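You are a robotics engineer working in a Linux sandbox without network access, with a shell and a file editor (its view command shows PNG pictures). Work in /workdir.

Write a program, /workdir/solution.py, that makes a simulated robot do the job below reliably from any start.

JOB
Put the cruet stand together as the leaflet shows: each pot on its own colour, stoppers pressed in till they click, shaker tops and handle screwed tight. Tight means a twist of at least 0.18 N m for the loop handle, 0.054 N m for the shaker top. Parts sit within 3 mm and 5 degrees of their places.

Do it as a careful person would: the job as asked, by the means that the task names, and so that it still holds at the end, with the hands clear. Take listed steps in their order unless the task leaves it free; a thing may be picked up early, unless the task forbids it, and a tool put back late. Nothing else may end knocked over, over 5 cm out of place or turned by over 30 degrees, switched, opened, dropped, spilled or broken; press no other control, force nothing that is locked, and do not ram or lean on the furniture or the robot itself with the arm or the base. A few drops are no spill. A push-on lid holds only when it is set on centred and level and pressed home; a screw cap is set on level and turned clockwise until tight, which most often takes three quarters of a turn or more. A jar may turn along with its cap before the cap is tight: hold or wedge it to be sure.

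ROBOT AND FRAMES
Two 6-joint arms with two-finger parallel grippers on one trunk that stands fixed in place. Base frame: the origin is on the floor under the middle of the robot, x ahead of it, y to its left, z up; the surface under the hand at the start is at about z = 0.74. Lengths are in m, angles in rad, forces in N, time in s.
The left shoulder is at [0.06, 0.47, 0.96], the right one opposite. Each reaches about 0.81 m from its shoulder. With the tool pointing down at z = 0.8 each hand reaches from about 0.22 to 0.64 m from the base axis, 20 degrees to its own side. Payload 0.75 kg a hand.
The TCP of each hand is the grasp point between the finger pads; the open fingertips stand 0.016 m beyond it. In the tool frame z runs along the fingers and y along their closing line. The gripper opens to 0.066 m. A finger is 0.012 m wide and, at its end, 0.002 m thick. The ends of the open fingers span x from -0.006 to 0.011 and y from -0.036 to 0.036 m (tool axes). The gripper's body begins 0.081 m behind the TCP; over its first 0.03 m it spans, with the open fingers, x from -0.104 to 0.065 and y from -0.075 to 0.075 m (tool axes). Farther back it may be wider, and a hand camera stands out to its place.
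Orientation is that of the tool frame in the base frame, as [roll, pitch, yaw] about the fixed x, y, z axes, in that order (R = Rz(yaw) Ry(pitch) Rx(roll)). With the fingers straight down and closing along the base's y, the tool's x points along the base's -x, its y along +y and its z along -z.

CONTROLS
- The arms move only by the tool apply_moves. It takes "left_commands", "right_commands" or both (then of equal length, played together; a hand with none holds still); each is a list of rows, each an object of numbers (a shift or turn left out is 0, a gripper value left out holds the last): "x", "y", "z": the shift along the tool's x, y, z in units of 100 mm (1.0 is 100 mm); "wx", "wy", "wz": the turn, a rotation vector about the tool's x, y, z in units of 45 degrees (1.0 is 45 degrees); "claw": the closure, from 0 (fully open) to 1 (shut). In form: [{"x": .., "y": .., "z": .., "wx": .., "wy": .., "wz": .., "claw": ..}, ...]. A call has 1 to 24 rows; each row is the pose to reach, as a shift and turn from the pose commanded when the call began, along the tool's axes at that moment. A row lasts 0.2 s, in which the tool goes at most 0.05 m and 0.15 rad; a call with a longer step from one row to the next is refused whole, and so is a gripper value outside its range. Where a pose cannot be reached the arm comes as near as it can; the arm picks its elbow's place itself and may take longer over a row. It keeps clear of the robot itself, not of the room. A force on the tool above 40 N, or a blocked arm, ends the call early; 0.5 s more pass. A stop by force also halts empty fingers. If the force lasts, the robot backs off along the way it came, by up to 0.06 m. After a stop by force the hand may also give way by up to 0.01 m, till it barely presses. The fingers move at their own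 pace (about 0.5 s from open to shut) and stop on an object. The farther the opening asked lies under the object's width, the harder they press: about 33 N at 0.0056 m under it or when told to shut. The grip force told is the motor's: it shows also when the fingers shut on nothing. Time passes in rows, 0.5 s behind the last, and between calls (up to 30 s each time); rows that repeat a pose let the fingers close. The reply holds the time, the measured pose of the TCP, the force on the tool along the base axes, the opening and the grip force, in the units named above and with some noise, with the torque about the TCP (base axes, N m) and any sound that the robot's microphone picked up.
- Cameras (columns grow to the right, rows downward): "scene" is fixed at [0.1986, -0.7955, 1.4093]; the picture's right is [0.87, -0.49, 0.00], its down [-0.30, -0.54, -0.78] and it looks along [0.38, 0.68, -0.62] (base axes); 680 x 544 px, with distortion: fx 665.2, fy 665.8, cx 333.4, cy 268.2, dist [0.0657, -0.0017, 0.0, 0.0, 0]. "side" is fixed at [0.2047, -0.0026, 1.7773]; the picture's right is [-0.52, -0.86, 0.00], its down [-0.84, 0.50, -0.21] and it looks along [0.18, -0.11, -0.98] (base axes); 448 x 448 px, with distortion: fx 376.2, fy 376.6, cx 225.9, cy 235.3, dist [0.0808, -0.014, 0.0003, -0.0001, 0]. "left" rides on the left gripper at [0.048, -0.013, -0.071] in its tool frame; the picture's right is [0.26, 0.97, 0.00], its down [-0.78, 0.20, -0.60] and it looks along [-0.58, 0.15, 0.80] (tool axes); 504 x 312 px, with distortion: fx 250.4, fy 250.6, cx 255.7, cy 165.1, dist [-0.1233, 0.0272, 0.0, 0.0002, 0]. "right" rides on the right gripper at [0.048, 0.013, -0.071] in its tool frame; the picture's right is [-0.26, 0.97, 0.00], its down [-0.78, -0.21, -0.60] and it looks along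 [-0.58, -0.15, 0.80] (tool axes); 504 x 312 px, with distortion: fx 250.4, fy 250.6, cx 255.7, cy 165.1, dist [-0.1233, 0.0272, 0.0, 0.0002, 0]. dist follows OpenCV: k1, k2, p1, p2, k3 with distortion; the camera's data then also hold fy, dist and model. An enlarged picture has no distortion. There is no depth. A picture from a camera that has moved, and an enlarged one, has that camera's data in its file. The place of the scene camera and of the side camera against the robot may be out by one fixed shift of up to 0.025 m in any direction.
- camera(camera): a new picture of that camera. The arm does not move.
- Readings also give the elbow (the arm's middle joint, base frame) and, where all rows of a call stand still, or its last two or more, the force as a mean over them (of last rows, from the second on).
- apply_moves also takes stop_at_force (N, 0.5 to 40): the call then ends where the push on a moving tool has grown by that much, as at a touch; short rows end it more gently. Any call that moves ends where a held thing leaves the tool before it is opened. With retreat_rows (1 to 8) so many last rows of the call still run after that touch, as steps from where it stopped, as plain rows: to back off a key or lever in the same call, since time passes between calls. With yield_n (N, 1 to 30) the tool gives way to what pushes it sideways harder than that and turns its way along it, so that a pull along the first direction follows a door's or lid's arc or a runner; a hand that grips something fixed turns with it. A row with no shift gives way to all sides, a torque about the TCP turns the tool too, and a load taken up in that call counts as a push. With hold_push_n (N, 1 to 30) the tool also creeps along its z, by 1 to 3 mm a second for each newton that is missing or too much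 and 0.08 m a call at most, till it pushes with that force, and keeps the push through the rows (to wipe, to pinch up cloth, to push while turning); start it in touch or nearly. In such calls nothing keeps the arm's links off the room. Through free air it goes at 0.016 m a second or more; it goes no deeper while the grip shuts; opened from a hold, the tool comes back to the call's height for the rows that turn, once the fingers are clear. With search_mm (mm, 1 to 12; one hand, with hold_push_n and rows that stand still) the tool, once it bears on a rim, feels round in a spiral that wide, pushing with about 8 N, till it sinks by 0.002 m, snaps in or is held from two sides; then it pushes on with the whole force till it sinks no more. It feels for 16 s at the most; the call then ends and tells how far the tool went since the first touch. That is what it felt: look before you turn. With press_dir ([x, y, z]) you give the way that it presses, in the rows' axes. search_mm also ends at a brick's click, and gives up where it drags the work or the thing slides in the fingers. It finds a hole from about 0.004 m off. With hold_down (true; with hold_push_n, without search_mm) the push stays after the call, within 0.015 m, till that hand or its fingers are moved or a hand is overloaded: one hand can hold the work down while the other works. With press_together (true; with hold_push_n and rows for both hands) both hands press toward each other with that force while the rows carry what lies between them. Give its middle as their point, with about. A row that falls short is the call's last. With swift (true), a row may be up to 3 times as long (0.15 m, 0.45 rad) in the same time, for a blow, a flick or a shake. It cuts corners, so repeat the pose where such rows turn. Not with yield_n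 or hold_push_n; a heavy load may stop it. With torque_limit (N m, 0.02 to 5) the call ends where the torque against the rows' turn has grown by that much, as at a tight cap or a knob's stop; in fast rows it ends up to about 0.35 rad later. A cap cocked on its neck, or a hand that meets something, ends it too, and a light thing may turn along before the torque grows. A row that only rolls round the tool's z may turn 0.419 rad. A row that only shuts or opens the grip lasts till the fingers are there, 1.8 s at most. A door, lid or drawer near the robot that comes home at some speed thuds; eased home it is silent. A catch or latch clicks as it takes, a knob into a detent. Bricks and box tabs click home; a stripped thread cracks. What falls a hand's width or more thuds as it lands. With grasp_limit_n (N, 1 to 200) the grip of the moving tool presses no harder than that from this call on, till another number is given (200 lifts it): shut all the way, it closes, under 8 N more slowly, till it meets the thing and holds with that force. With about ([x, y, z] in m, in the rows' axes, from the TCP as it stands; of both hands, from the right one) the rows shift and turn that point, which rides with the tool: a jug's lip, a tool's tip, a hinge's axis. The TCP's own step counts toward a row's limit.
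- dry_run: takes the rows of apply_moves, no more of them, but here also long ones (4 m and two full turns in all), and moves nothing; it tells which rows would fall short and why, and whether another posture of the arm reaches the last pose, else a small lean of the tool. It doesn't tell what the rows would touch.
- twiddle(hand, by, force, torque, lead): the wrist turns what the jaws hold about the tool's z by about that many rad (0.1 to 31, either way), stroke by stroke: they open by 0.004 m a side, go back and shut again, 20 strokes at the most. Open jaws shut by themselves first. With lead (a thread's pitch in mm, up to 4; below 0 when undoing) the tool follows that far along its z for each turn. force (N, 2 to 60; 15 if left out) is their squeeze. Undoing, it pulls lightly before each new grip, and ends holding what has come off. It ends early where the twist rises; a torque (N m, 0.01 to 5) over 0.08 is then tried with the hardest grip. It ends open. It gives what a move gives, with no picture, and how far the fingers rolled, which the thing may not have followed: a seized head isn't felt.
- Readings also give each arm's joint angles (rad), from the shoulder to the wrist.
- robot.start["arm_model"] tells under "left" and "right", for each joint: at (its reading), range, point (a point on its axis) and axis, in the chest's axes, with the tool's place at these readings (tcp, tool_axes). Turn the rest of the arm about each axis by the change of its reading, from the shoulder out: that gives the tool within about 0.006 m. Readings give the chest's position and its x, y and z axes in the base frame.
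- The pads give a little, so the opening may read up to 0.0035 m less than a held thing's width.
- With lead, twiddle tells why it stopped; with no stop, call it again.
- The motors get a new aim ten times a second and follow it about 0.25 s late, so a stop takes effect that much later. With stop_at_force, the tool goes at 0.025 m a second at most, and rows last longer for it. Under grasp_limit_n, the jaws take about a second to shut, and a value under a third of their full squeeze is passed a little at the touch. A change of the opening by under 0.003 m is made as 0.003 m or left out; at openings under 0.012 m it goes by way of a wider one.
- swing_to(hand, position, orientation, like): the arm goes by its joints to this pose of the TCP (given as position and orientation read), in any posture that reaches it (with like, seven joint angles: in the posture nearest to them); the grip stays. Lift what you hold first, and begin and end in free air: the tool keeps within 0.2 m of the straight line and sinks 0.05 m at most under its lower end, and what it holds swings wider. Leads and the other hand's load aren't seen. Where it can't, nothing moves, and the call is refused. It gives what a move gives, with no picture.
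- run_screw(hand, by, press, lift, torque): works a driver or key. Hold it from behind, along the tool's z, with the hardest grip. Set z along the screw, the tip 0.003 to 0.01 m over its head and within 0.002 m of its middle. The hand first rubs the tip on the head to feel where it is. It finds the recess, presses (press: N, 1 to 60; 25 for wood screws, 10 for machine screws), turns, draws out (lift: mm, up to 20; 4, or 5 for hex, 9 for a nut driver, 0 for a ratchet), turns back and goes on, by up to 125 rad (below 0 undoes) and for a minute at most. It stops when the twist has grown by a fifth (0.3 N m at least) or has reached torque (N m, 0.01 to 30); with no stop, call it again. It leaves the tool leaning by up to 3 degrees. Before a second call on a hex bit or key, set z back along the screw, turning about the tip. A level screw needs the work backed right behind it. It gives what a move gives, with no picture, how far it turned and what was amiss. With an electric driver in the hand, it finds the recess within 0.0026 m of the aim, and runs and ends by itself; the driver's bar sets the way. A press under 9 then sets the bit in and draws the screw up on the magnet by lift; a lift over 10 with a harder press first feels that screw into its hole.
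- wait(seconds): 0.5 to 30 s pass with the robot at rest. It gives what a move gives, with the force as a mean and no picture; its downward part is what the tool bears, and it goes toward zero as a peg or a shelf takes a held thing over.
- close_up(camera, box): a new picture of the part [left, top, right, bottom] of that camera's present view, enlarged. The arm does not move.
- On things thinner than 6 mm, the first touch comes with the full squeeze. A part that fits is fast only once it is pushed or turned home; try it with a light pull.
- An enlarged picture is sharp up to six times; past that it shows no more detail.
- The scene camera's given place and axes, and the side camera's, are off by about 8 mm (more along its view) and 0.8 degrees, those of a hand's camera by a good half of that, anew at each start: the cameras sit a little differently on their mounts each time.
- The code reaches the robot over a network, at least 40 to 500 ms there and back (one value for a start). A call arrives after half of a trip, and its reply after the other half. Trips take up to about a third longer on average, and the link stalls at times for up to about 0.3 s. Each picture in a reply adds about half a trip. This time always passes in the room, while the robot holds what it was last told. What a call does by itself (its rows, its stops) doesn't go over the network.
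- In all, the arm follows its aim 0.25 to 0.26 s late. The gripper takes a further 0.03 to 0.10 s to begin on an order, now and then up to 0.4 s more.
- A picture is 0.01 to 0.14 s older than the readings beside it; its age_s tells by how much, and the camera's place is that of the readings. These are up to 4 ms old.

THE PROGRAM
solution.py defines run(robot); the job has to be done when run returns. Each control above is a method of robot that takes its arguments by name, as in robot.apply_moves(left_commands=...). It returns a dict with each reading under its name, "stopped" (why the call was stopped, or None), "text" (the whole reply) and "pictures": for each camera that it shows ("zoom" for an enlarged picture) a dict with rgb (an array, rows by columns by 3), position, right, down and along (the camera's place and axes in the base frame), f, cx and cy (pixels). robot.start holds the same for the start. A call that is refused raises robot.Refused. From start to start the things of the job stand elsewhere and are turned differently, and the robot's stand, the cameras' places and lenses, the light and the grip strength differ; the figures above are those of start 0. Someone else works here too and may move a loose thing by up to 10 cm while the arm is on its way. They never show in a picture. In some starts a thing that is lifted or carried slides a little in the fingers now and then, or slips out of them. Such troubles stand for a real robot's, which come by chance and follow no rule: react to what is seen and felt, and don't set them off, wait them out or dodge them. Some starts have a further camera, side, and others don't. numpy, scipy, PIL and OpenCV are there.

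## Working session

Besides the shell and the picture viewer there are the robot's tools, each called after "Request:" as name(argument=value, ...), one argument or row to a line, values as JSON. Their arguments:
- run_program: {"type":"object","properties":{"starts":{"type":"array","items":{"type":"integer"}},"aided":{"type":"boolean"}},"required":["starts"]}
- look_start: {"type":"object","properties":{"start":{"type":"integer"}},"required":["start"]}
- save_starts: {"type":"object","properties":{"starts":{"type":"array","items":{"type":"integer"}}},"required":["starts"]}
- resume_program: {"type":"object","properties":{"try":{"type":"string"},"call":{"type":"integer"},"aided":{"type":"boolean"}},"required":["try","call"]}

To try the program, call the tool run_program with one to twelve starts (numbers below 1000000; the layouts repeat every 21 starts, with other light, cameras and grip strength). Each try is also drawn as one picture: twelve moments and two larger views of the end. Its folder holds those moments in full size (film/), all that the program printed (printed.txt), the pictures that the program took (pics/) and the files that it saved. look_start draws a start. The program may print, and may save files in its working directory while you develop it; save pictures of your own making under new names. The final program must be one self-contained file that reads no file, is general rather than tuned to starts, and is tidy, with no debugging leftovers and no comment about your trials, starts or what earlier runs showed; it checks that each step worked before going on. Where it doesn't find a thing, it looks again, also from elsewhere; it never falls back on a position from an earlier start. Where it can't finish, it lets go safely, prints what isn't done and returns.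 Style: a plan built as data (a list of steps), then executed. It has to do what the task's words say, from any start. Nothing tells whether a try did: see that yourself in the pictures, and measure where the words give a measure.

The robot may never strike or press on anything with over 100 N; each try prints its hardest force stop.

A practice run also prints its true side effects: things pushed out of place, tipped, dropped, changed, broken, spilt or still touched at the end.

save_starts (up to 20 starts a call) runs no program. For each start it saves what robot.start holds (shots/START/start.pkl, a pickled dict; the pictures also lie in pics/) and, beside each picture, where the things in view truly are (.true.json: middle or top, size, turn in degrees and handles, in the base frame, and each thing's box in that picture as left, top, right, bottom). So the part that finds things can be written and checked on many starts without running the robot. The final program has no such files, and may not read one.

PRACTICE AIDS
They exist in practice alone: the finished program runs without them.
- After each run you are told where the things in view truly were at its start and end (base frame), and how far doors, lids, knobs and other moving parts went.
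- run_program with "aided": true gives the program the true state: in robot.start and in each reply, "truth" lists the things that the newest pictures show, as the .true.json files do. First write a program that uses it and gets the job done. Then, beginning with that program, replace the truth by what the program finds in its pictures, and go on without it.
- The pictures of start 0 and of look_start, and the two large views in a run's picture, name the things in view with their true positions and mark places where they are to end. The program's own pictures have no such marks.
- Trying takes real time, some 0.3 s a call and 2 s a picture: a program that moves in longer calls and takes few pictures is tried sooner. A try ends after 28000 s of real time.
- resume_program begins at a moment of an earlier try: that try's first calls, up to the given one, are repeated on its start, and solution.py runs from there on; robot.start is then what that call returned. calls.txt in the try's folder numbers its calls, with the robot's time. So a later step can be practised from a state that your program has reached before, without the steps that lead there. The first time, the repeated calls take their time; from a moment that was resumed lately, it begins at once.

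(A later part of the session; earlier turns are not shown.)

View /workdir/runs/041_start231/film.png

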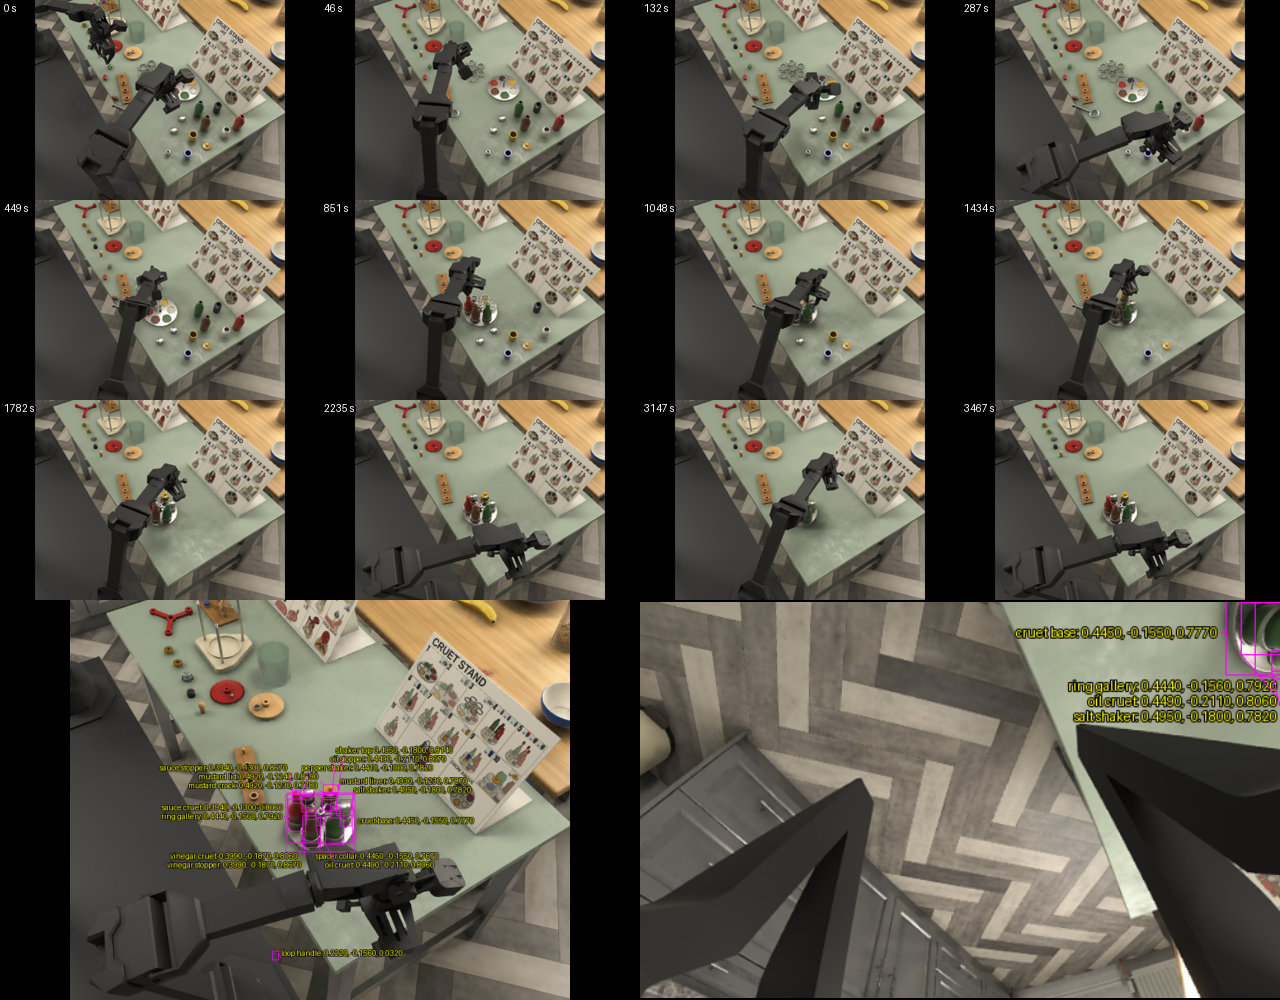

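```bash
cd /workdir; cat src/g_hands.py
```

```text
from f_scout import *

# ------------------------------------------------------------------ handling

# Height at which each kind is gripped and its width there, in mm.
GRIP = {'base': (35, 8), 'collar': (20, 20), 'gallery': (16.5, 21), 'cruet': (100, 22), 'stopper': (25.5, 20),
        'shaker': (47.5, 36), 'top': (9.5, 36), 'crock': (47.5, 36), 'liner': (50, 36), 'lid': (20.5, 14),
        'handle': (80, 13)}
# Height, width, roll and tilts of further grips, good enough to get a thing out of a tight or a far spot.
ACROSS, REACHING = [tilt for tilt in range(-130, 131, 10) if abs(tilt) >= 50], (-70, -60, -50, 50, 60, 70)
ENDWISE = {kind: [(length / 2, length, roll, [90]) for roll in (90, -90)]
           for kind, length in dict(collar=30, stopper=35, crock=52, liner=51, top=20, lid=27).items()}
MAKESHIFTS = {'base': [], 'gallery': [(*GRIP['gallery'], 0, REACHING)], 'top': [(*GRIP['top'], 0, ACROSS)],
              'collar': [(25, 20, 0, REACHING), (12, 20, 0, ACROSS)],
              'cruet': [(*GRIP['cruet'], 0, REACHING), (60, 42, 0, ACROSS), (25, 42, 0, ACROSS)],
              'stopper': [(*GRIP['stopper'], 0, ACROSS), (13, 21, 0, ACROSS)],
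              'shaker': [(57, 28.6, 0, REACHING), (35, 36, 0, ACROSS), (12, 36, 0, ACROSS)],
              'crock': [(*GRIP['crock'], 0, REACHING), (30, 36, 0, ACROSS), (10, 36, 0, ACROSS)],
              'liner': [(*GRIP['liner'], 0, REACHING), (28, 28.2, 0, ACROSS), (10, 28.2, 0, ACROSS)],
              'lid': [(*GRIP['lid'], 0, REACHING), (7.6, 36.2, 0, range(-170, 181, 10))],
              'handle': [(*GRIP['handle'], 0, ACROSS), (55, 15, 0, ACROSS), (LOOP_HEIGHT, 50, 0, ACROSS)]}
# Sideways offsets at which a part is offered to its place, in rounds of four with a fresh look before each.
PROBES = np.vstack([[(0, 0, 0)] + [around(i, radius) for i in range(first, 6, 2)]
                    for radius in (2.2, 3.5) for first in (0, 1)]) * MM
FINGERTIPS = 0.016
# Where a thing passes from one hand to the other.
MEETING = (0.36, 0, 1.03)
# The support from which a fit is taken without trying others.
GOOD = 0.72
Grasp = collections.namedtuple('Grasp', 'arm tool point width')


def grip_point(thing):
    return GRIP[thing.kind][0] * MM * EZ


def seen(thing, support):
    """Whether a fit can be believed; the outline of a small thing more easily finds some edges by chance."""
    return support > (0.3 if thing.shape.radius > 0.06 else 0.42)


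class Grasps:
    """The tool poses in which a kind can be gripped, in its own frame, by way and by azimuth round its axis."""

    def __init__(self, kind):
        ways = [(*GRIP[kind], 0, tilt, depth, True) for tilt in range(-170, 181, 10) for depth in (7, 3.5)]
        ways += [(*grip, tilt, depth, False) for *grip, tilts in MAKESHIFTS[kind] + ENDWISE.get(kind, [])
                 for tilt in tilts for depth in (5, 0.5)]
        heights, widths, rolls, tilts, depths, final = (np.array(column) for column in zip(*ways))
        self.points, self.widths = heights[:, None] * MM * EZ, widths * MM
        self.tools = (tool_pose(self.points[:, None], AZIMUTHS, tilts[:, None] * DEG, rolls[:, None] * DEG)
                      @ pose((-1.2 * MM, 0, -FINGERTIPS) + depths[:, None, None] * MM * EZ))
        self.usable = np.array([room(carry(tools, hand_skin(width + 2 * MM)[0]), 0, SHAPES[kind].solids, 2 * MM)
                                for tools, width in zip(self.tools, self.widths)]) > -0.5 * MM
        # Grips that are shallow, slanted, or leave the camera looking along the table, are less exact.
        grazing = np.clip((np.abs(tilts + 35) - 40) / 25, 0, 1.7)
        self.awkward = ((7 - depths) / 4 + (tilts / 70) ** 2 + grazing ** 2 + ~final)[:, None]
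        # With the camera underneath, it cannot see the place that the part is to go to.
        self.unfit = np.where(final, (tilts > 35) * (25 if kind == 'handle' else 6), np.inf)[:, None]


GRASPS = {kind: Grasps(kind) for kind in GRIP}


def skew(tools):
    """What it costs that the fingers do not shut on a level line; infinite where they are far off it or point up."""
    slope = np.abs(tools[..., 2, 1])
    return np.where((tools[..., 2, 2] < 0.05) & (slope < 0.62), (slope > 0.2) * (5 + 10 * slope ** 2), np.inf)


def cheapest(cost):
    return np.unravel_index(cost.argmin(), cost.shape)


def apart(A, B, shape):
    """How far any part of the shape moves between two poses."""
    return np.linalg.norm(carry(A, shape.core) - carry(B, shape.core), axis=-1).max()


def settled(T, shape):
    """T, or the pose at rest on the table if that is as good as the same."""
    flat = level(T, shape)
    return flat if apart(flat, T, shape) < 2.5 * MM else T


def pillar(place, radius):
    return rod((*(1000 * place[:2]), 0), (*(1000 * place[:2]), 1000), 1000 * radius)


def toward(T, other, distance):
    return pose(distance * unit((other - T)[:3, 3])) @ T


class Hands(Scout):
    """Picking things up and putting them down."""

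    def handling(self, thing, T, opening, rise=0.03, without=()):
        """What it costs each arm to have its fingers round the thing at T, by way and azimuth."""
        grasps = GRASPS[thing.kind]
        tools, space = T @ grasps.tools, self.space(thing, *without)
        cost = np.full((2,) + grasps.usable.shape, np.inf)
        for width in set(grasps.widths):
            usable = grasps.usable & np.isfinite(skew(tools)) & (grasps.widths == width)[:, None]
            for k, arm in enumerate(self.arms):
                cost[k][usable] = burden(arm, tools[usable], width + opening, space, rise)
        return cost + skew(tools)

    def choose(self, thing, cost):
        grasps, (side, way, azimuth) = GRASPS[thing.kind], cheapest(cost)
        thing.stuck = np.isinf(cost.min())
        if thing.stuck:
            raise Trouble('no hand can take the %s and move it as it has to be moved' % thing.name)
        return Grasp(self.arms[side], grasps.tools[way, azimuth], grasps.points[way], grasps.widths[way])

    def stops(self, thing, near, keep_out=()):
        """For each way that the thing can rest, poses on free parts of the table, the nearest ones first."""
        rests = sorted(thing.shape.rests(), key=lambda rest: abs(lean(rest) - lean(thing.pose)))
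        if thing.kind == 'lid' and lean(thing.pose) > 1.3:
            # Let go on its rim at one of these angles, the lid falls back upright.
            rests += [thing.shape.leaning(angle * DEG) for angle in (40, 60)]
        for rest in [rest for rest in rests if lies(rest) or thing.kind not in LYING]:
            x, y, _ = np.abs(carry(rest, thing.shape.points)).T
            radius = y.max() if lies(rest) else np.hypot(x, y).max()
            turns = np.arange(8) * np.pi / 4 if lies(rest) else np.array([heading(thing.pose[:3, 0])])
            places, chosen = self.table(radius), []
            frames = pose(places[:, None], turns[:, None] * EZ)
            posts = carry(frames, block(np.linspace(-1e3, 1e3, 4) * (x.max() - radius), (0,), (5, 25)))
            free = room(posts, radius, np.vstack([self.solids(thing), *keep_out]), radius + 0.05)
            free[outside(self.field, posts).max(-1) > -radius] = 0
            cost = np.where(free.max(1) > 0.012, np.linalg.norm(places - near, axis=1) - 3 * free.max(1), np.inf)
            while len(chosen) < 8 and np.isfinite(cost).any():
                chosen.append(cost.argmin())
                cost[np.linalg.norm(places - places[chosen[-1]], axis=1) < 0.055] = np.inf
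            yield frames[chosen][free[chosen] > 0.012] @ rest

    def plan(self, thing, goal, keep_out=()):
        """The first leg of the cheapest way to the goal: its grasp, and the stop on the table, if any.

        With no goal, the thing only has to get out of the way."""
        grasps = GRASPS[thing.kind]

        def leg(picks, puts, keyed=False):
            return picks + (puts if keyed else puts.min(2, keepdims=True)) + grasps.awkward

        start = self.handling(thing, thing.pose, 0.008)
        if goal is None:
            end, best, near = np.zeros(start.shape), start + np.inf, thing.middle
        else:
            end = self.handling(thing, goal, 0.006, thing.entry + 0.02) + grasps.unfit
            near = (0.38, 0.3 * goal[1, 3], TABLE)
            best = np.minimum(leg(start, end) + 1.5 * (thing.kind == 'gallery'), leg(start, end, True))
        log('plan', thing.name, 'direct %.1f' % best.min(), 'pick %.1f put %.1f' % (start.min(), end.min()))
        stop = None
        if best.min() > 6.5 and np.isfinite(start).any() and np.isfinite(end).any():
            for stops in self.stops(thing, near, keep_out):
                for T in stops:
                    there = self.handling(thing, T, 0.012)
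                    onward = min(leg(there, end).min(), 20 + 5 * lean(T))
                    cost = leg(start, there, thing.kind == 'handle') + 3.5 + onward
                    if cost.min() < best.min():
                        best, stop = cost, T
                if best.min() < 15:
                    break
            log('  staged %.1f' % best.min(), stop is not None and stop[:3, 3])
        return self.choose(thing, best), stop

    def match(self, view, thing, poses, doubt, reach):
        """The thing's best fit in a picture, within reach of one of these poses; the first one is the likeliest."""
        others, fits = self.others(view.arm, thing), []
        for shape in guises(thing):
            for T in [poses[0]] + [T for _, T in slide(view, shape, poses, doubt, reach, others)[:4 + len(poses) // 4]]:
                rough = Fit(view, shape, T, doubt, others, reach=2.5 * MM)
                fits.append(Fit(view, shape, rough.pose, doubt, others, T, MM))
                fits[-1].shape = shape  # dev
        fullest = max(fit.share for fit in fits) + 0.01
        return max(fits, key=lambda fit: fit.support * (fit.share / fullest) ** 0.5)

    def measure(self, arm, thing, shifts, turns, farthest=0.018):
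        """Fit a thing in a close picture, looking farther afield if it is not just where it should be."""
        view, middle, T = self.photo(arm, thing.skin, 0.01), pose(thing.middle), thing.pose
        doubt = leeway(T, middle, shifts, turns)
        fit = self.match(view, thing, [T], doubt, min(6 * MM, farthest))
        if fit.support < GOOD:
            yaws = np.zeros(1) if thing.shape.round and not lies(T) else np.arange(-18, 19, 3) * DEG
            far = self.match(view, thing, [T, *(middle @ spin(EZ, yaws) @ np.linalg.inv(middle) @ T)], doubt, farthest)
            log('    far %.2f after %.2f' % (far.support, fit.support))
            if far.support > fit.support + 0.08:
                fit = far
        fit.pose, fit.support = self.vetted([view], thing, fit.pose, fit.support)
        self.note(view, thing, fit.pose, fit.shape, prior=T, how='measure', sup=fit.support, share=fit.share, args=(shifts, turns))  # dev
        log('measure', thing.name, 'sup %.2f share %.2f' % (fit.support, fit.share), 'P' * fit.shape.shiny, (carry(fit.pose, thing.shape.middle[None])[0] - thing.middle) * 1e3, gap_between(thing.pose, fit.pose)[3:] / DEG)
        return fit

    def review(self, arm, point, *skip):
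        """Make sure that the loose things in sight round this point are still where they were."""
        view = self.wide(arm)
        seen = []  # dev
        for thing in self.standing(*skip):
            if not thing.fitted and np.linalg.norm(thing.middle - point) < 0.13 + thing.shape.radius:
                doubt = leeway(thing.pose, pose(thing.middle), (3, 3, 1), (1, 1, 3))
                if view.clear(view.project(thing.skin)).mean() > 0.6:
                    fit = self.match(view, thing, [thing.pose], doubt, 5 * MM)
                    seen.append('%s %.2f/%.1f' % (thing.name, fit.support, fit.share))  # dev
                    if fit.share > 0.6 and fit.support < 0.17:
                        self.note(view, thing, fit.pose, fit.shape); log('review', *seen)  # dev
                        raise Lost(thing)
        log('review', *seen)

    def backed_off(self, arm, tool):
        """The tool drawn back along its fingers, or more steeply where something stands behind it."""
        ways = np.array([length * unit(steep * EZ - tool[:3, 2]) for steep, length in
                         ((0, 0.06), (0, 0.042), (0.5, 0.06), (0.5, 0.042), (0, 0.025), (2, 0.06), (9, 0.03))])
        tools = pose(ways[:, None] * np.array([0.2, 0.4, 0.7, 1])[:, None]) @ tool
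        skin, keep = hand_skin(arm.gap)
        clearance = room(carry(tools, skin), keep, self.solids()).min(1)
        clearance -= 0.1 * (room(carry(tools[:, -1], skin), keep, ROBOT) < 0)
        clearance -= 0.1 * (ease(arm.solve(tools[:, -1])) < -0.03)
        return tools[(clearance >= min(-MM, clearance.max())).argmax(), -1]

    def take(self, thing, grasp):
        """Look at the thing from close by and shut the fingers on it; returns whether that grasp was still open."""
        def opening():
            gaps = grasp.width + np.array([16, 12, 8]) * MM
            costs = np.array([burden(arm, (thing.pose @ grasp.tool)[None], gap, self.space(thing))[0] for gap in gaps])
            return gaps[(costs + (0, 0.5, 1.2)).argmin()] if np.isfinite(costs).any() else None

        arm, lying, expected = grasp.arm, lies(thing.pose), thing.pose
        self.attempt = expected @ grasp.tool
        self.make_way(arm)
        arm.jaws(opening() or grasp.width + 0.008)
        self.go(arm, arm.solve(self.backed_off(arm, self.attempt)))
        fit = self.measure(arm, thing, (3, 3, 1 if lying else 0.7), (2, 2, 6) if lying else (0.3, 0.3, 2))
        if not seen(thing, fit.support):
            raise Lost(thing)
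        thing.pose = settled(fit.pose, thing.shape)
        self.review(arm, thing.middle, thing)
        gap, tool = opening(), thing.pose @ grasp.tool @ pose(-arm.pads)
        if gap is None or apart(expected, thing.pose, thing.shape) > 0.012:
            log('  grasp closed')
            return False
        if abs(gap - arm.gap) > 3 * MM:
            arm.jaws(gap)
        near = toward(tool, self.backed_off(arm, tool), 0.016)
        arm.line(near)
        miss = arm.settle(near, 0.01 * EZ, 2 * MM, 2)
        if np.linalg.norm(miss) < 7 * MM:
            arm.line(tool, step=0.01)
            miss = (tool - arm.tool)[:3, 3]
        if np.linalg.norm(miss) < 8 * MM:
            miss = arm.settle(tool, 0.01 * EZ, 1.2 * MM, 2)
        if np.linalg.norm(miss * (1, 1, 0.75)) > 4 * MM:
            log('miss', miss * 1e3, arm.force)
            arm.line(self.backed_off(arm, arm.tool))
            raise Trouble('the fingers do not get round the %s' % thing.name)
        arm.jaws(0)
        hold = np.linalg.inv(arm.tool) @ thing.pose
        point = carry(hold, grasp.point[None])[0]
        log('take', thing.name, arm.side, 'miss', miss * 1e3, 'gap %.1f of %.0f' % (arm.gap * 1e3, gap * 1e3), 'at', point * 1e3, 'tilt %.0f' % (180 - lean(grasp.tool) / DEG), 'q', (arm.q / DEG).round(), arm.force)
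        if not -4.5 * MM < arm.gap - grasp.width < 2 * MM:
            arm.jaws(gap)
            arm.line(self.backed_off(arm, arm.tool))
            raise Lost(thing)
        # The pads centre the thing between them and lay its axis along their faces, or square to them.
        axis = hold[:3, 2]
        laid = unit(axis * ((1, 0, 1) if abs(axis[1]) < 0.7 else EY))
        arm.pinch = point * (1, 0, 1) + arm.pads
        arm.hold = pose(arm.pinch, np.cross(axis, laid)) @ pose(-point) @ hold
        arm.load, arm.grasp, arm.source = thing, grasp, thing.pose
        return True

    def in_hand(self, arm):
        """See how the held thing sits between the fingers; it may have slid or swung."""
        thing = arm.load
        view = self.photo(arm, carry(arm.tool @ arm.hold, thing.shape.skin), 8 * MM)
        T, pinch = view.tool @ arm.hold, view.tool @ pose(arm.pinch)
        doubt = leeway(T, pinch, (1.5, 1.2, 1.5), (0.8, 2, 0.8)) + leeway(T, T, 0, (0, 0, 3))
        fit = self.match(view, thing, [T], doubt, 4 * MM)
        log('in_hand', thing.name, 'sup %.2f share %.2f' % (fit.support, fit.share), (fit.pose - T)[:3, 3] * 1e3, gap_between(T, fit.pose)[3:] / DEG)
        if fit.support < GOOD:
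            swings = pinch @ spin(EY, np.arange(-32, 33, 4) * DEG) @ np.linalg.inv(pinch) @ T
            shifts = pose(np.array([0, 4, 8, 12])[:, None, None] * MM * unit(pinch[:3, 3] - view.eye))
            slid = self.match(view, thing, [T, *(shifts @ swings).reshape(-1, 4, 4)], doubt, 0.014)
            log('    slid', 'sup %.2f share %.2f' % (slid.support, slid.share), (slid.pose - T)[:3, 3] * 1e3, gap_between(T, slid.pose)[3:] / DEG)
            if slid.support > fit.support + 0.06:
                fit = slid
        self.note(view, thing, fit.pose, fit.shape, prior=T, how='in_hand', sup=fit.support, share=fit.share)  # dev
        if seen(thing, fit.support):
            expected, found = (np.linalg.inv(view.frame) @ [T, fit.pose] @ np.linalg.inv(T) @ pinch)[:, :3, 3]
            if fit.support > 0.6:
                arm.biases.append((carry(arm.mount, found[None])[0, 1], arm.bias[1] + expected[2] - found[2]))
            arm.hold = arm.mount @ np.linalg.inv(view.frame) @ self.vetted([view], thing, fit.pose, fit.support)[0]
            log('    bias', arm.side, arm.bias * 1e3)
        thing.pose = view.tool @ arm.hold

    def turned(self, arm, seat, entry=0):
        """The seat, turned about its own axis as suits the way the thing is held; None where no turn does."""
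        thing = arm.load
        angles = AZIMUTHS[::18] if thing.kind == 'handle' and lies(seat) else AZIMUTHS
        seats = seat @ spin(EZ, angles)
        tools = raised(seats @ np.linalg.inv(arm.hold), (3 + self.failures) * MM)
        cost = burden(arm, tools, arm.grasp.width + 0.006, self.space(), entry + 0.02, 1)
        cost += np.minimum(skew(tools), 30)
        if thing.kind == 'gallery':
            cost += 1.5 * (angles > 0) + 0.3 * np.abs(wrap(angles))
        return seats[cost.argmin()] if np.isfinite(cost).any() else None

    def go_over(self, arm, tool):
        qs = arm.solve(raised(tool, np.array([0.05, 0.035, 0.02])))
        self.go(arm, qs[np.append(ease(qs[:-1]) > -0.05, True).argmax()])

    def hover(self, arm, seat, entry=0):
        """Bring the held thing over the seat and look at it; returns the turn with which it is to be set down."""
        for _ in range(3):
            hold, T = arm.hold, self.turned(arm, seat, entry)
            if T is None:
                raise Trouble('the %s cannot be set down the way it is held' % arm.load.name)
            self.attempt = T @ np.linalg.inv(hold)
            self.go_over(arm, raised(self.attempt, entry))
            self.in_hand(arm)
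            if apart(hold, arm.hold, arm.load.shape) < 5 * MM:
                break
        return np.linalg.inv(seat) @ T

    def set_down(self, arm, stop):
        thing = arm.load
        stop = stop @ self.hover(arm, stop)
        goal = stop @ np.linalg.inv(arm.hold)
        arm.line(raised(goal, 0.007))
        arm.line(raised(goal, -0.003), step=0.004)
        T = arm.tool @ arm.hold
        fit = self.let_go(arm, level(T, thing.shape) if thing.kind == 'lid' else raised(T, (stop - T)[2, 3]))
        if not seen(thing, fit.support):
            raise Lost(thing)
        thing.pose = settled(fit.pose, thing.shape)

    def let_go(self, arm, T):
        """Open the fingers on the thing at T, draw back, and fit it where it has stayed."""
        thing, arm.load = arm.load, None
        thing.pose = T
        arm.relax()
        arm.jaws(arm.grasp.width + 0.008)
        back = self.backed_off(arm, arm.tool)
        arm.line(toward(arm.tool, back, 0.012), step=0.006)
        arm.line(back)
        return self.measure(arm, thing, (3, 3, 1.5), (2, 2, 6))

    def fetch(self, thing, goal, keep_out=()):
        """Get the thing into a hand that can bring it to goal, by way of the table if need be."""
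        for _ in range(6):
            if thing.kind == 'top' and lean(thing.pose) > 2.5:
                self.turn_over(thing)
                continue
            grasp, stop = self.plan(thing, goal, keep_out)
            if self.take(thing, grasp):
                grasp.arm.lift(0.02, 0.01)
                if stop is not None:
                    self.set_down(grasp.arm, stop)
                if stop is None or goal is None:
                    return grasp.arm
        raise Trouble('the %s cannot be brought to its place' % thing.name)

    def turn_over(self, thing):
        """Turn a thing that is too low to be rolled over on the table end for end, by passing it from hand to hand."""
        slants = np.pi - lean(thing.pose @ GRASPS[thing.kind].tools)
        grasp = self.choose(thing, self.handling(thing, thing.pose, 0.008) + (slants / 0.3) ** 2)
        if not self.take(thing, grasp):
            return
        giver, taker = sorted(self.arms, key=lambda arm: arm is not grasp.arm)
        places = (pose(MEETING, (np.copysign(np.pi / 2, taker.shoulder[1]), 0, 0)) @ spin(EZ, AZIMUTHS)
                  @ pose(-thing.middle) @ thing.pose)
        crosswise = heading(grasp.tool[:3, 1]) + AZIMUTHS[::18]
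        tools = tool_pose(grasp.point, crosswise, np.pi - lean(thing.pose)) @ pose((-1.2 * MM, 0, 7 * MM - FINGERTIPS))
        offers, space = places @ np.linalg.inv(giver.hold), self.space()
        cost = burden(giver, offers, OPEN, space)[:, None] + burden(taker, places[:, None] @ tools, OPEN, space)
        log('turn over', giver.side, '%.1f' % cost.min())
        if np.isinf(cost.min()):
            raise Trouble('there is no room to turn the %s over' % thing.name)
        place, way = cheapest(cost)
        giver.lift(0.02, 0.01)
        self.go(giver, giver.solve(offers[place]))
        self.in_hand(giver)
        if self.take(thing, grasp._replace(arm=taker, tool=tools[way])):
            giver.load = None
            giver.jaws(grasp.width + 0.012)
            giver.line(giver.tool @ pose(-0.07 * EZ))
        self.put_away(taker if taker.load else giver)

    def make_room(self, thing, keep_out=()):
        """Move neighbours away for as long as they keep every hand from the thing."""
        def cost(*without):
            return self.handling(thing, thing.pose, 0.008, without=without).min()

        for _ in range(3):
            near = [other for other in self.standing(thing) if other.host and not (other.fitted or other.stuck)
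                    and np.linalg.norm(other.middle - thing.middle) < 0.13 + other.shape.radius]
            if np.isfinite(cost()) or np.isinf(cost(*near)):
                return
            other = min(near, key=lambda other: (cost(other), np.linalg.norm(other.middle - thing.middle)))
            log('make room for', thing.name, other.name)
            self.fetch(other, None, [*keep_out, pillar(thing.middle, 0.07)])

    def put_away(self, arm):
        """Set the held thing back where it was taken from, or else on a free part of the table."""
        self.make_way(arm)
        thing = arm.load
        thing.pose = arm.source
        back = [arm.source] if thing.middle[2] < TABLE + thing.shape.middle[2] + 0.01 else []
        stops = back + [stop for stops in self.stops(thing, arm.source[:3, 3]) for stop in stops]
        for lift in (0, 0.008, 0.02):
            for stop in stops:
                if self.turned(arm, raised(stop, lift)) is not None:
                    return self.set_down(arm, raised(stop, lift))
        raise Trouble('there is no place to put the %s down' % thing.name)

    def peephole(self, arm, landmark, points, enough):
        """The least step aside after which neither the held thing nor anything else hides too many of the points."""
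        load, others = arm.load.shape, self.others(None, landmark)
        rings = (20, 0), (20, 25), (40, 0), (40, 25), (60, 10), (60, -45)
        steps = np.array([(0, 0, 0)] + [around(i, radius) + up * EZ for i in range(6) for radius, up in rings]) * MM
        tools, merits = pose(steps) @ arm.tool, -4 * np.linalg.norm(steps, axis=1)
        free = np.isfinite(burden(arm, tools, arm.gap, self.space(), 0))
        free &= room(carry(tools @ arm.hold, load.skin), 0, self.solids()) > 0.01
        for k in np.flatnonzero(free | ~steps.any(1)):
            lens = View(arm.first_picture, arm, arm.solve(tools[k]) - arm.offset)
            shown = lens.shows(points) & lens.unhidden(points, others + [(load, tools[k] @ arm.hold)])
            merits[k] += 0.8 * min(1, shown.mean() / enough)
        log('peephole', steps[merits.argmax()] * 1e3, '%.2f from %.2f' % (merits.max(), merits[0]))
        return steps[merits.argmax()]

    def sight(self, arm, guide):
        """Take a fresh look at what the held thing is to go onto, if this hand's camera can get it in view."""
        stand = self.things['gallery'] if self.things['gallery'].fitted else self.base
        if guide.kind in ('base', 'gallery'):
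            landmark, points, enough, farthest = stand, stand.skin, 0.33, 0.018
        else:
            mouth = guide.skin[:, 2] > guide.skin[:, 2].max() - 0.008
            landmark, points, enough, farthest = guide, guide.skin[mouth], 0.8, 0.006
        start, step = arm.q, self.peephole(arm, landmark, points, enough)
        if step.any():
            self.go(arm, arm.solve(pose(step) @ arm.tool))
        fit = self.measure(arm, landmark, (1.5, 1.5, 0.7), (0.3, 0.3, 2) if landmark is stand else 1, farthest)
        if fit.share > 0.2:
            if fit.support < 0.42 or lean(fit.pose) > 1:
                raise Lost(landmark)
            T = plumb(fit.pose, grip_point(landmark), landmark.pose[2, 3])
            if landmark is stand:
                self.shift_stand(pose((T - self.base.pose)[:3, 3] * (1, 1, 0)) @ self.base.pose)
            landmark.pose = T
        if step.any():
            self.go(arm, start)

    def insert(self, arm):
        """Lower the held thing into its place, feeling for the way in; returns its seat and how far it is above."""
        thing, bite, entered = arm.load, min(arm.load.entry, 0.008), False
        for count, probe in enumerate(PROBES):
            if entered or count % 4 == 0:
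                turn = self.hover(arm, thing.seat, thing.entry)
                self.sight(arm, thing.guide)
            aim, foot = pose(probe) @ thing.mouth @ turn @ np.linalg.inv(arm.hold), arm.hold[:3, 3]
            arm.line(raised(aim, 0.012))
            arm.settle(raised(aim, 0.01), foot, 1.5 * MM, 2)
            arm.lift((aim - arm.tool)[2, 3] + 0.004, 0.004)
            arm.settle(raised(aim, 0.003), foot, 1 * MM, 5)
            aim = raised(arm.tool, (aim - arm.tool)[2, 3])
            log('probe', probe * 1e3, 'from', (arm.tool @ arm.hold - thing.mouth)[:3, 3] * 1e3)
            entered = self.lower(arm, raised(aim, -bite), 0.4 * bite, (3,)) < max(0.6 * bite, 2.2 * MM)
            # A top that has caught its thread would draw the shaker out with it, so it is never lifted again.
            entered |= thing.kind == 'top'
            log('  at', (arm.tool @ arm.hold - thing.mouth)[:3, 3] * 1e3, arm.force)
            if entered:
                shift = (thing.seat - (thing.mouth + arm.tool @ arm.hold) / 2)[:3, 3] * (1, 1, 0)
                left = self.lower(arm, pose(shift) @ raised(aim, -thing.entry), 2.5 * MM, (8, 11, 14))
                log('  down', (arm.tool @ arm.hold - thing.seat)[:3, 3] * 1e3, arm.force)
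                if left < 0.008 or thing.kind == 'top':
                    return thing.seat @ turn, left
            arm.relax()
            arm.line(raised(aim, 0.006), step=0.008)
        raise Lost(thing.guide)

    def lower(self, arm, goal, within, pushes):
        """Go down to goal, never aiming far below the tool, and push it home; returns how far it stays above."""
        left = (arm.tool - goal)[2, 3]
        while left > 0.012:
            stopped = arm.line(raised(goal, left - 0.011), step=0.008, pressed=True)
            before, left = left, (arm.tool - goal)[2, 3]
            if stopped or before - left < 2.5 * MM:
                return left
        arm.line(raised(goal, -1.5 * MM), step=0.004, pressed=True)
        for newtons in pushes:
            if within < (arm.tool - goal)[2, 3] < 0.009:
                arm.press(goal, newtons)
                log('    push', newtons, (arm.tool - goal)[:3, 3] * 1e3, arm.force)
        return (arm.tool - goal)[2, 3]
```

```bash
cd /workdir; awk '$2>1400 && $2<1900' runs/041_start231/calls.txt | grep -v apply_moves | tr '\n' ';' | cut -c1-3000; echo; ls runs/041_start231/pics | grep png | wc -l;  ls runs/041_start231/pics | head; cat runs/041_start231/pics/$(ls runs/041_start231/pics | grep json | head -1)
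```

```text
1020 1407.3 s wait;1021 1407.4 s close_up;1023 1410.1 s wait;1024 1410.3 s close_up;1037 1424.5 s wait;1038 1424.6 s close_up;1039 1426.1 s wait;1040 1426.2 s close_up;1051 1438.8 s wait;1052 1439.0 s close_up;1053 1440.4 s wait;1054 1440.6 s close_up;1064 1451.5 s wait;1065 1451.7 s close_up;1066 1453.1 s wait;1067 1453.3 s close_up;1078 1466.7 s wait;1079 1466.9 s close_up;1082 1473.9 s wait;1083 1474.1 s close_up;1084 1475.4 s wait;1085 1475.5 s camera;1091 1486.4 s wait;1092 1486.6 s close_up;1094 1489.1 s wait;1095 1489.2 s close_up;1113 1508.2 s wait;1114 1508.3 s close_up;1117 1514.8 s wait;1118 1514.9 s close_up;1119 1516.2 s wait;1120 1516.3 s camera;1128 1527.0 s wait;1129 1527.2 s close_up;1131 1529.6 s wait;1132 1529.7 s close_up;1143 1541.7 s wait;1144 1541.9 s close_up;1147 1549.2 s wait;1148 1549.4 s close_up;1149 1551.4 s wait;1150 1551.6 s camera;1165 1570.1 s wait;1166 1570.2 s close_up;1167 1571.5 s wait;1168 1571.7 s camera;1170 1574.8 s wait;1171 1575.0 s close_up;1172 1576.2 s wait;1173 1576.4 s camera;1175 1589.0 s wait;1176 1589.2 s close_up;1178 1596.1 s wait;1179 1596.3 s close_up;1182 1636.9 s wait;1183 1637.0 s close_up;1186 1646.4 s wait;1187 1646.5 s close_up;1191 1688.4 s wait;1192 1688.6 s close_up;1193 1689.8 s wait;1194 1690.0 s camera;1197 1699.5 s wait;1198 1699.7 s close_up;1199 1700.9 s wait;1200 1701.0 s camera;1202 1736.9 s wait;1203 1737.1 s close_up;1204 1738.3 s wait;1205 1738.5 s camera;1208 1746.8 s wait;1209 1747.0 s close_up;1210 1748.2 s wait;1211 1748.3 s camera;1213 1783.4 s wait;1214 1783.6 s close_up;1215 1784.8 s wait;1216 1784.9 s camera;1220 1798.6 s wait;1221 1798.7 s close_up;1222 1800.0 s wait;1223 1800.1 s camera;1226 1839.7 s wait;1227 1839.9 s close_up;1228 1841.1 s wait;1229 1841.2 s camera;1232 1849.0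 s wait;1233 1849.2 s close_up;1234 1850.4 s wait;1235 1850.5 s camera;1242 1892.3 s wait;1243 1892.5 s close_up;1244 1893.7 s wait;1245 1893.9 s camera;1247 1898.3 s wait;1248 1898.4 s close_up;1249 1899.6 s wait;1250 1899.8 s camera;

329
000_left.json
000_left.png
000_right.json
000_right.png
000_scene.json
000_scene.png
000_side.json
000_side.png
011_left.json
011_left.png
{"position": [0.2398, 0.0205, 1.127], "right": [-0.2532, 0.9671, 0.0221], "down": [0.7826, 0.1913, 0.5924], "along": [0.5687, 0.1673, -0.8054], "f": 250.4, "cx": 255.7, "cy": 165.1, "fy": 250.6, "dist": [-0.1233, 0.0272, 0.0, 0.0002, 0], "model": "radial", "age_s": 0.048}
```

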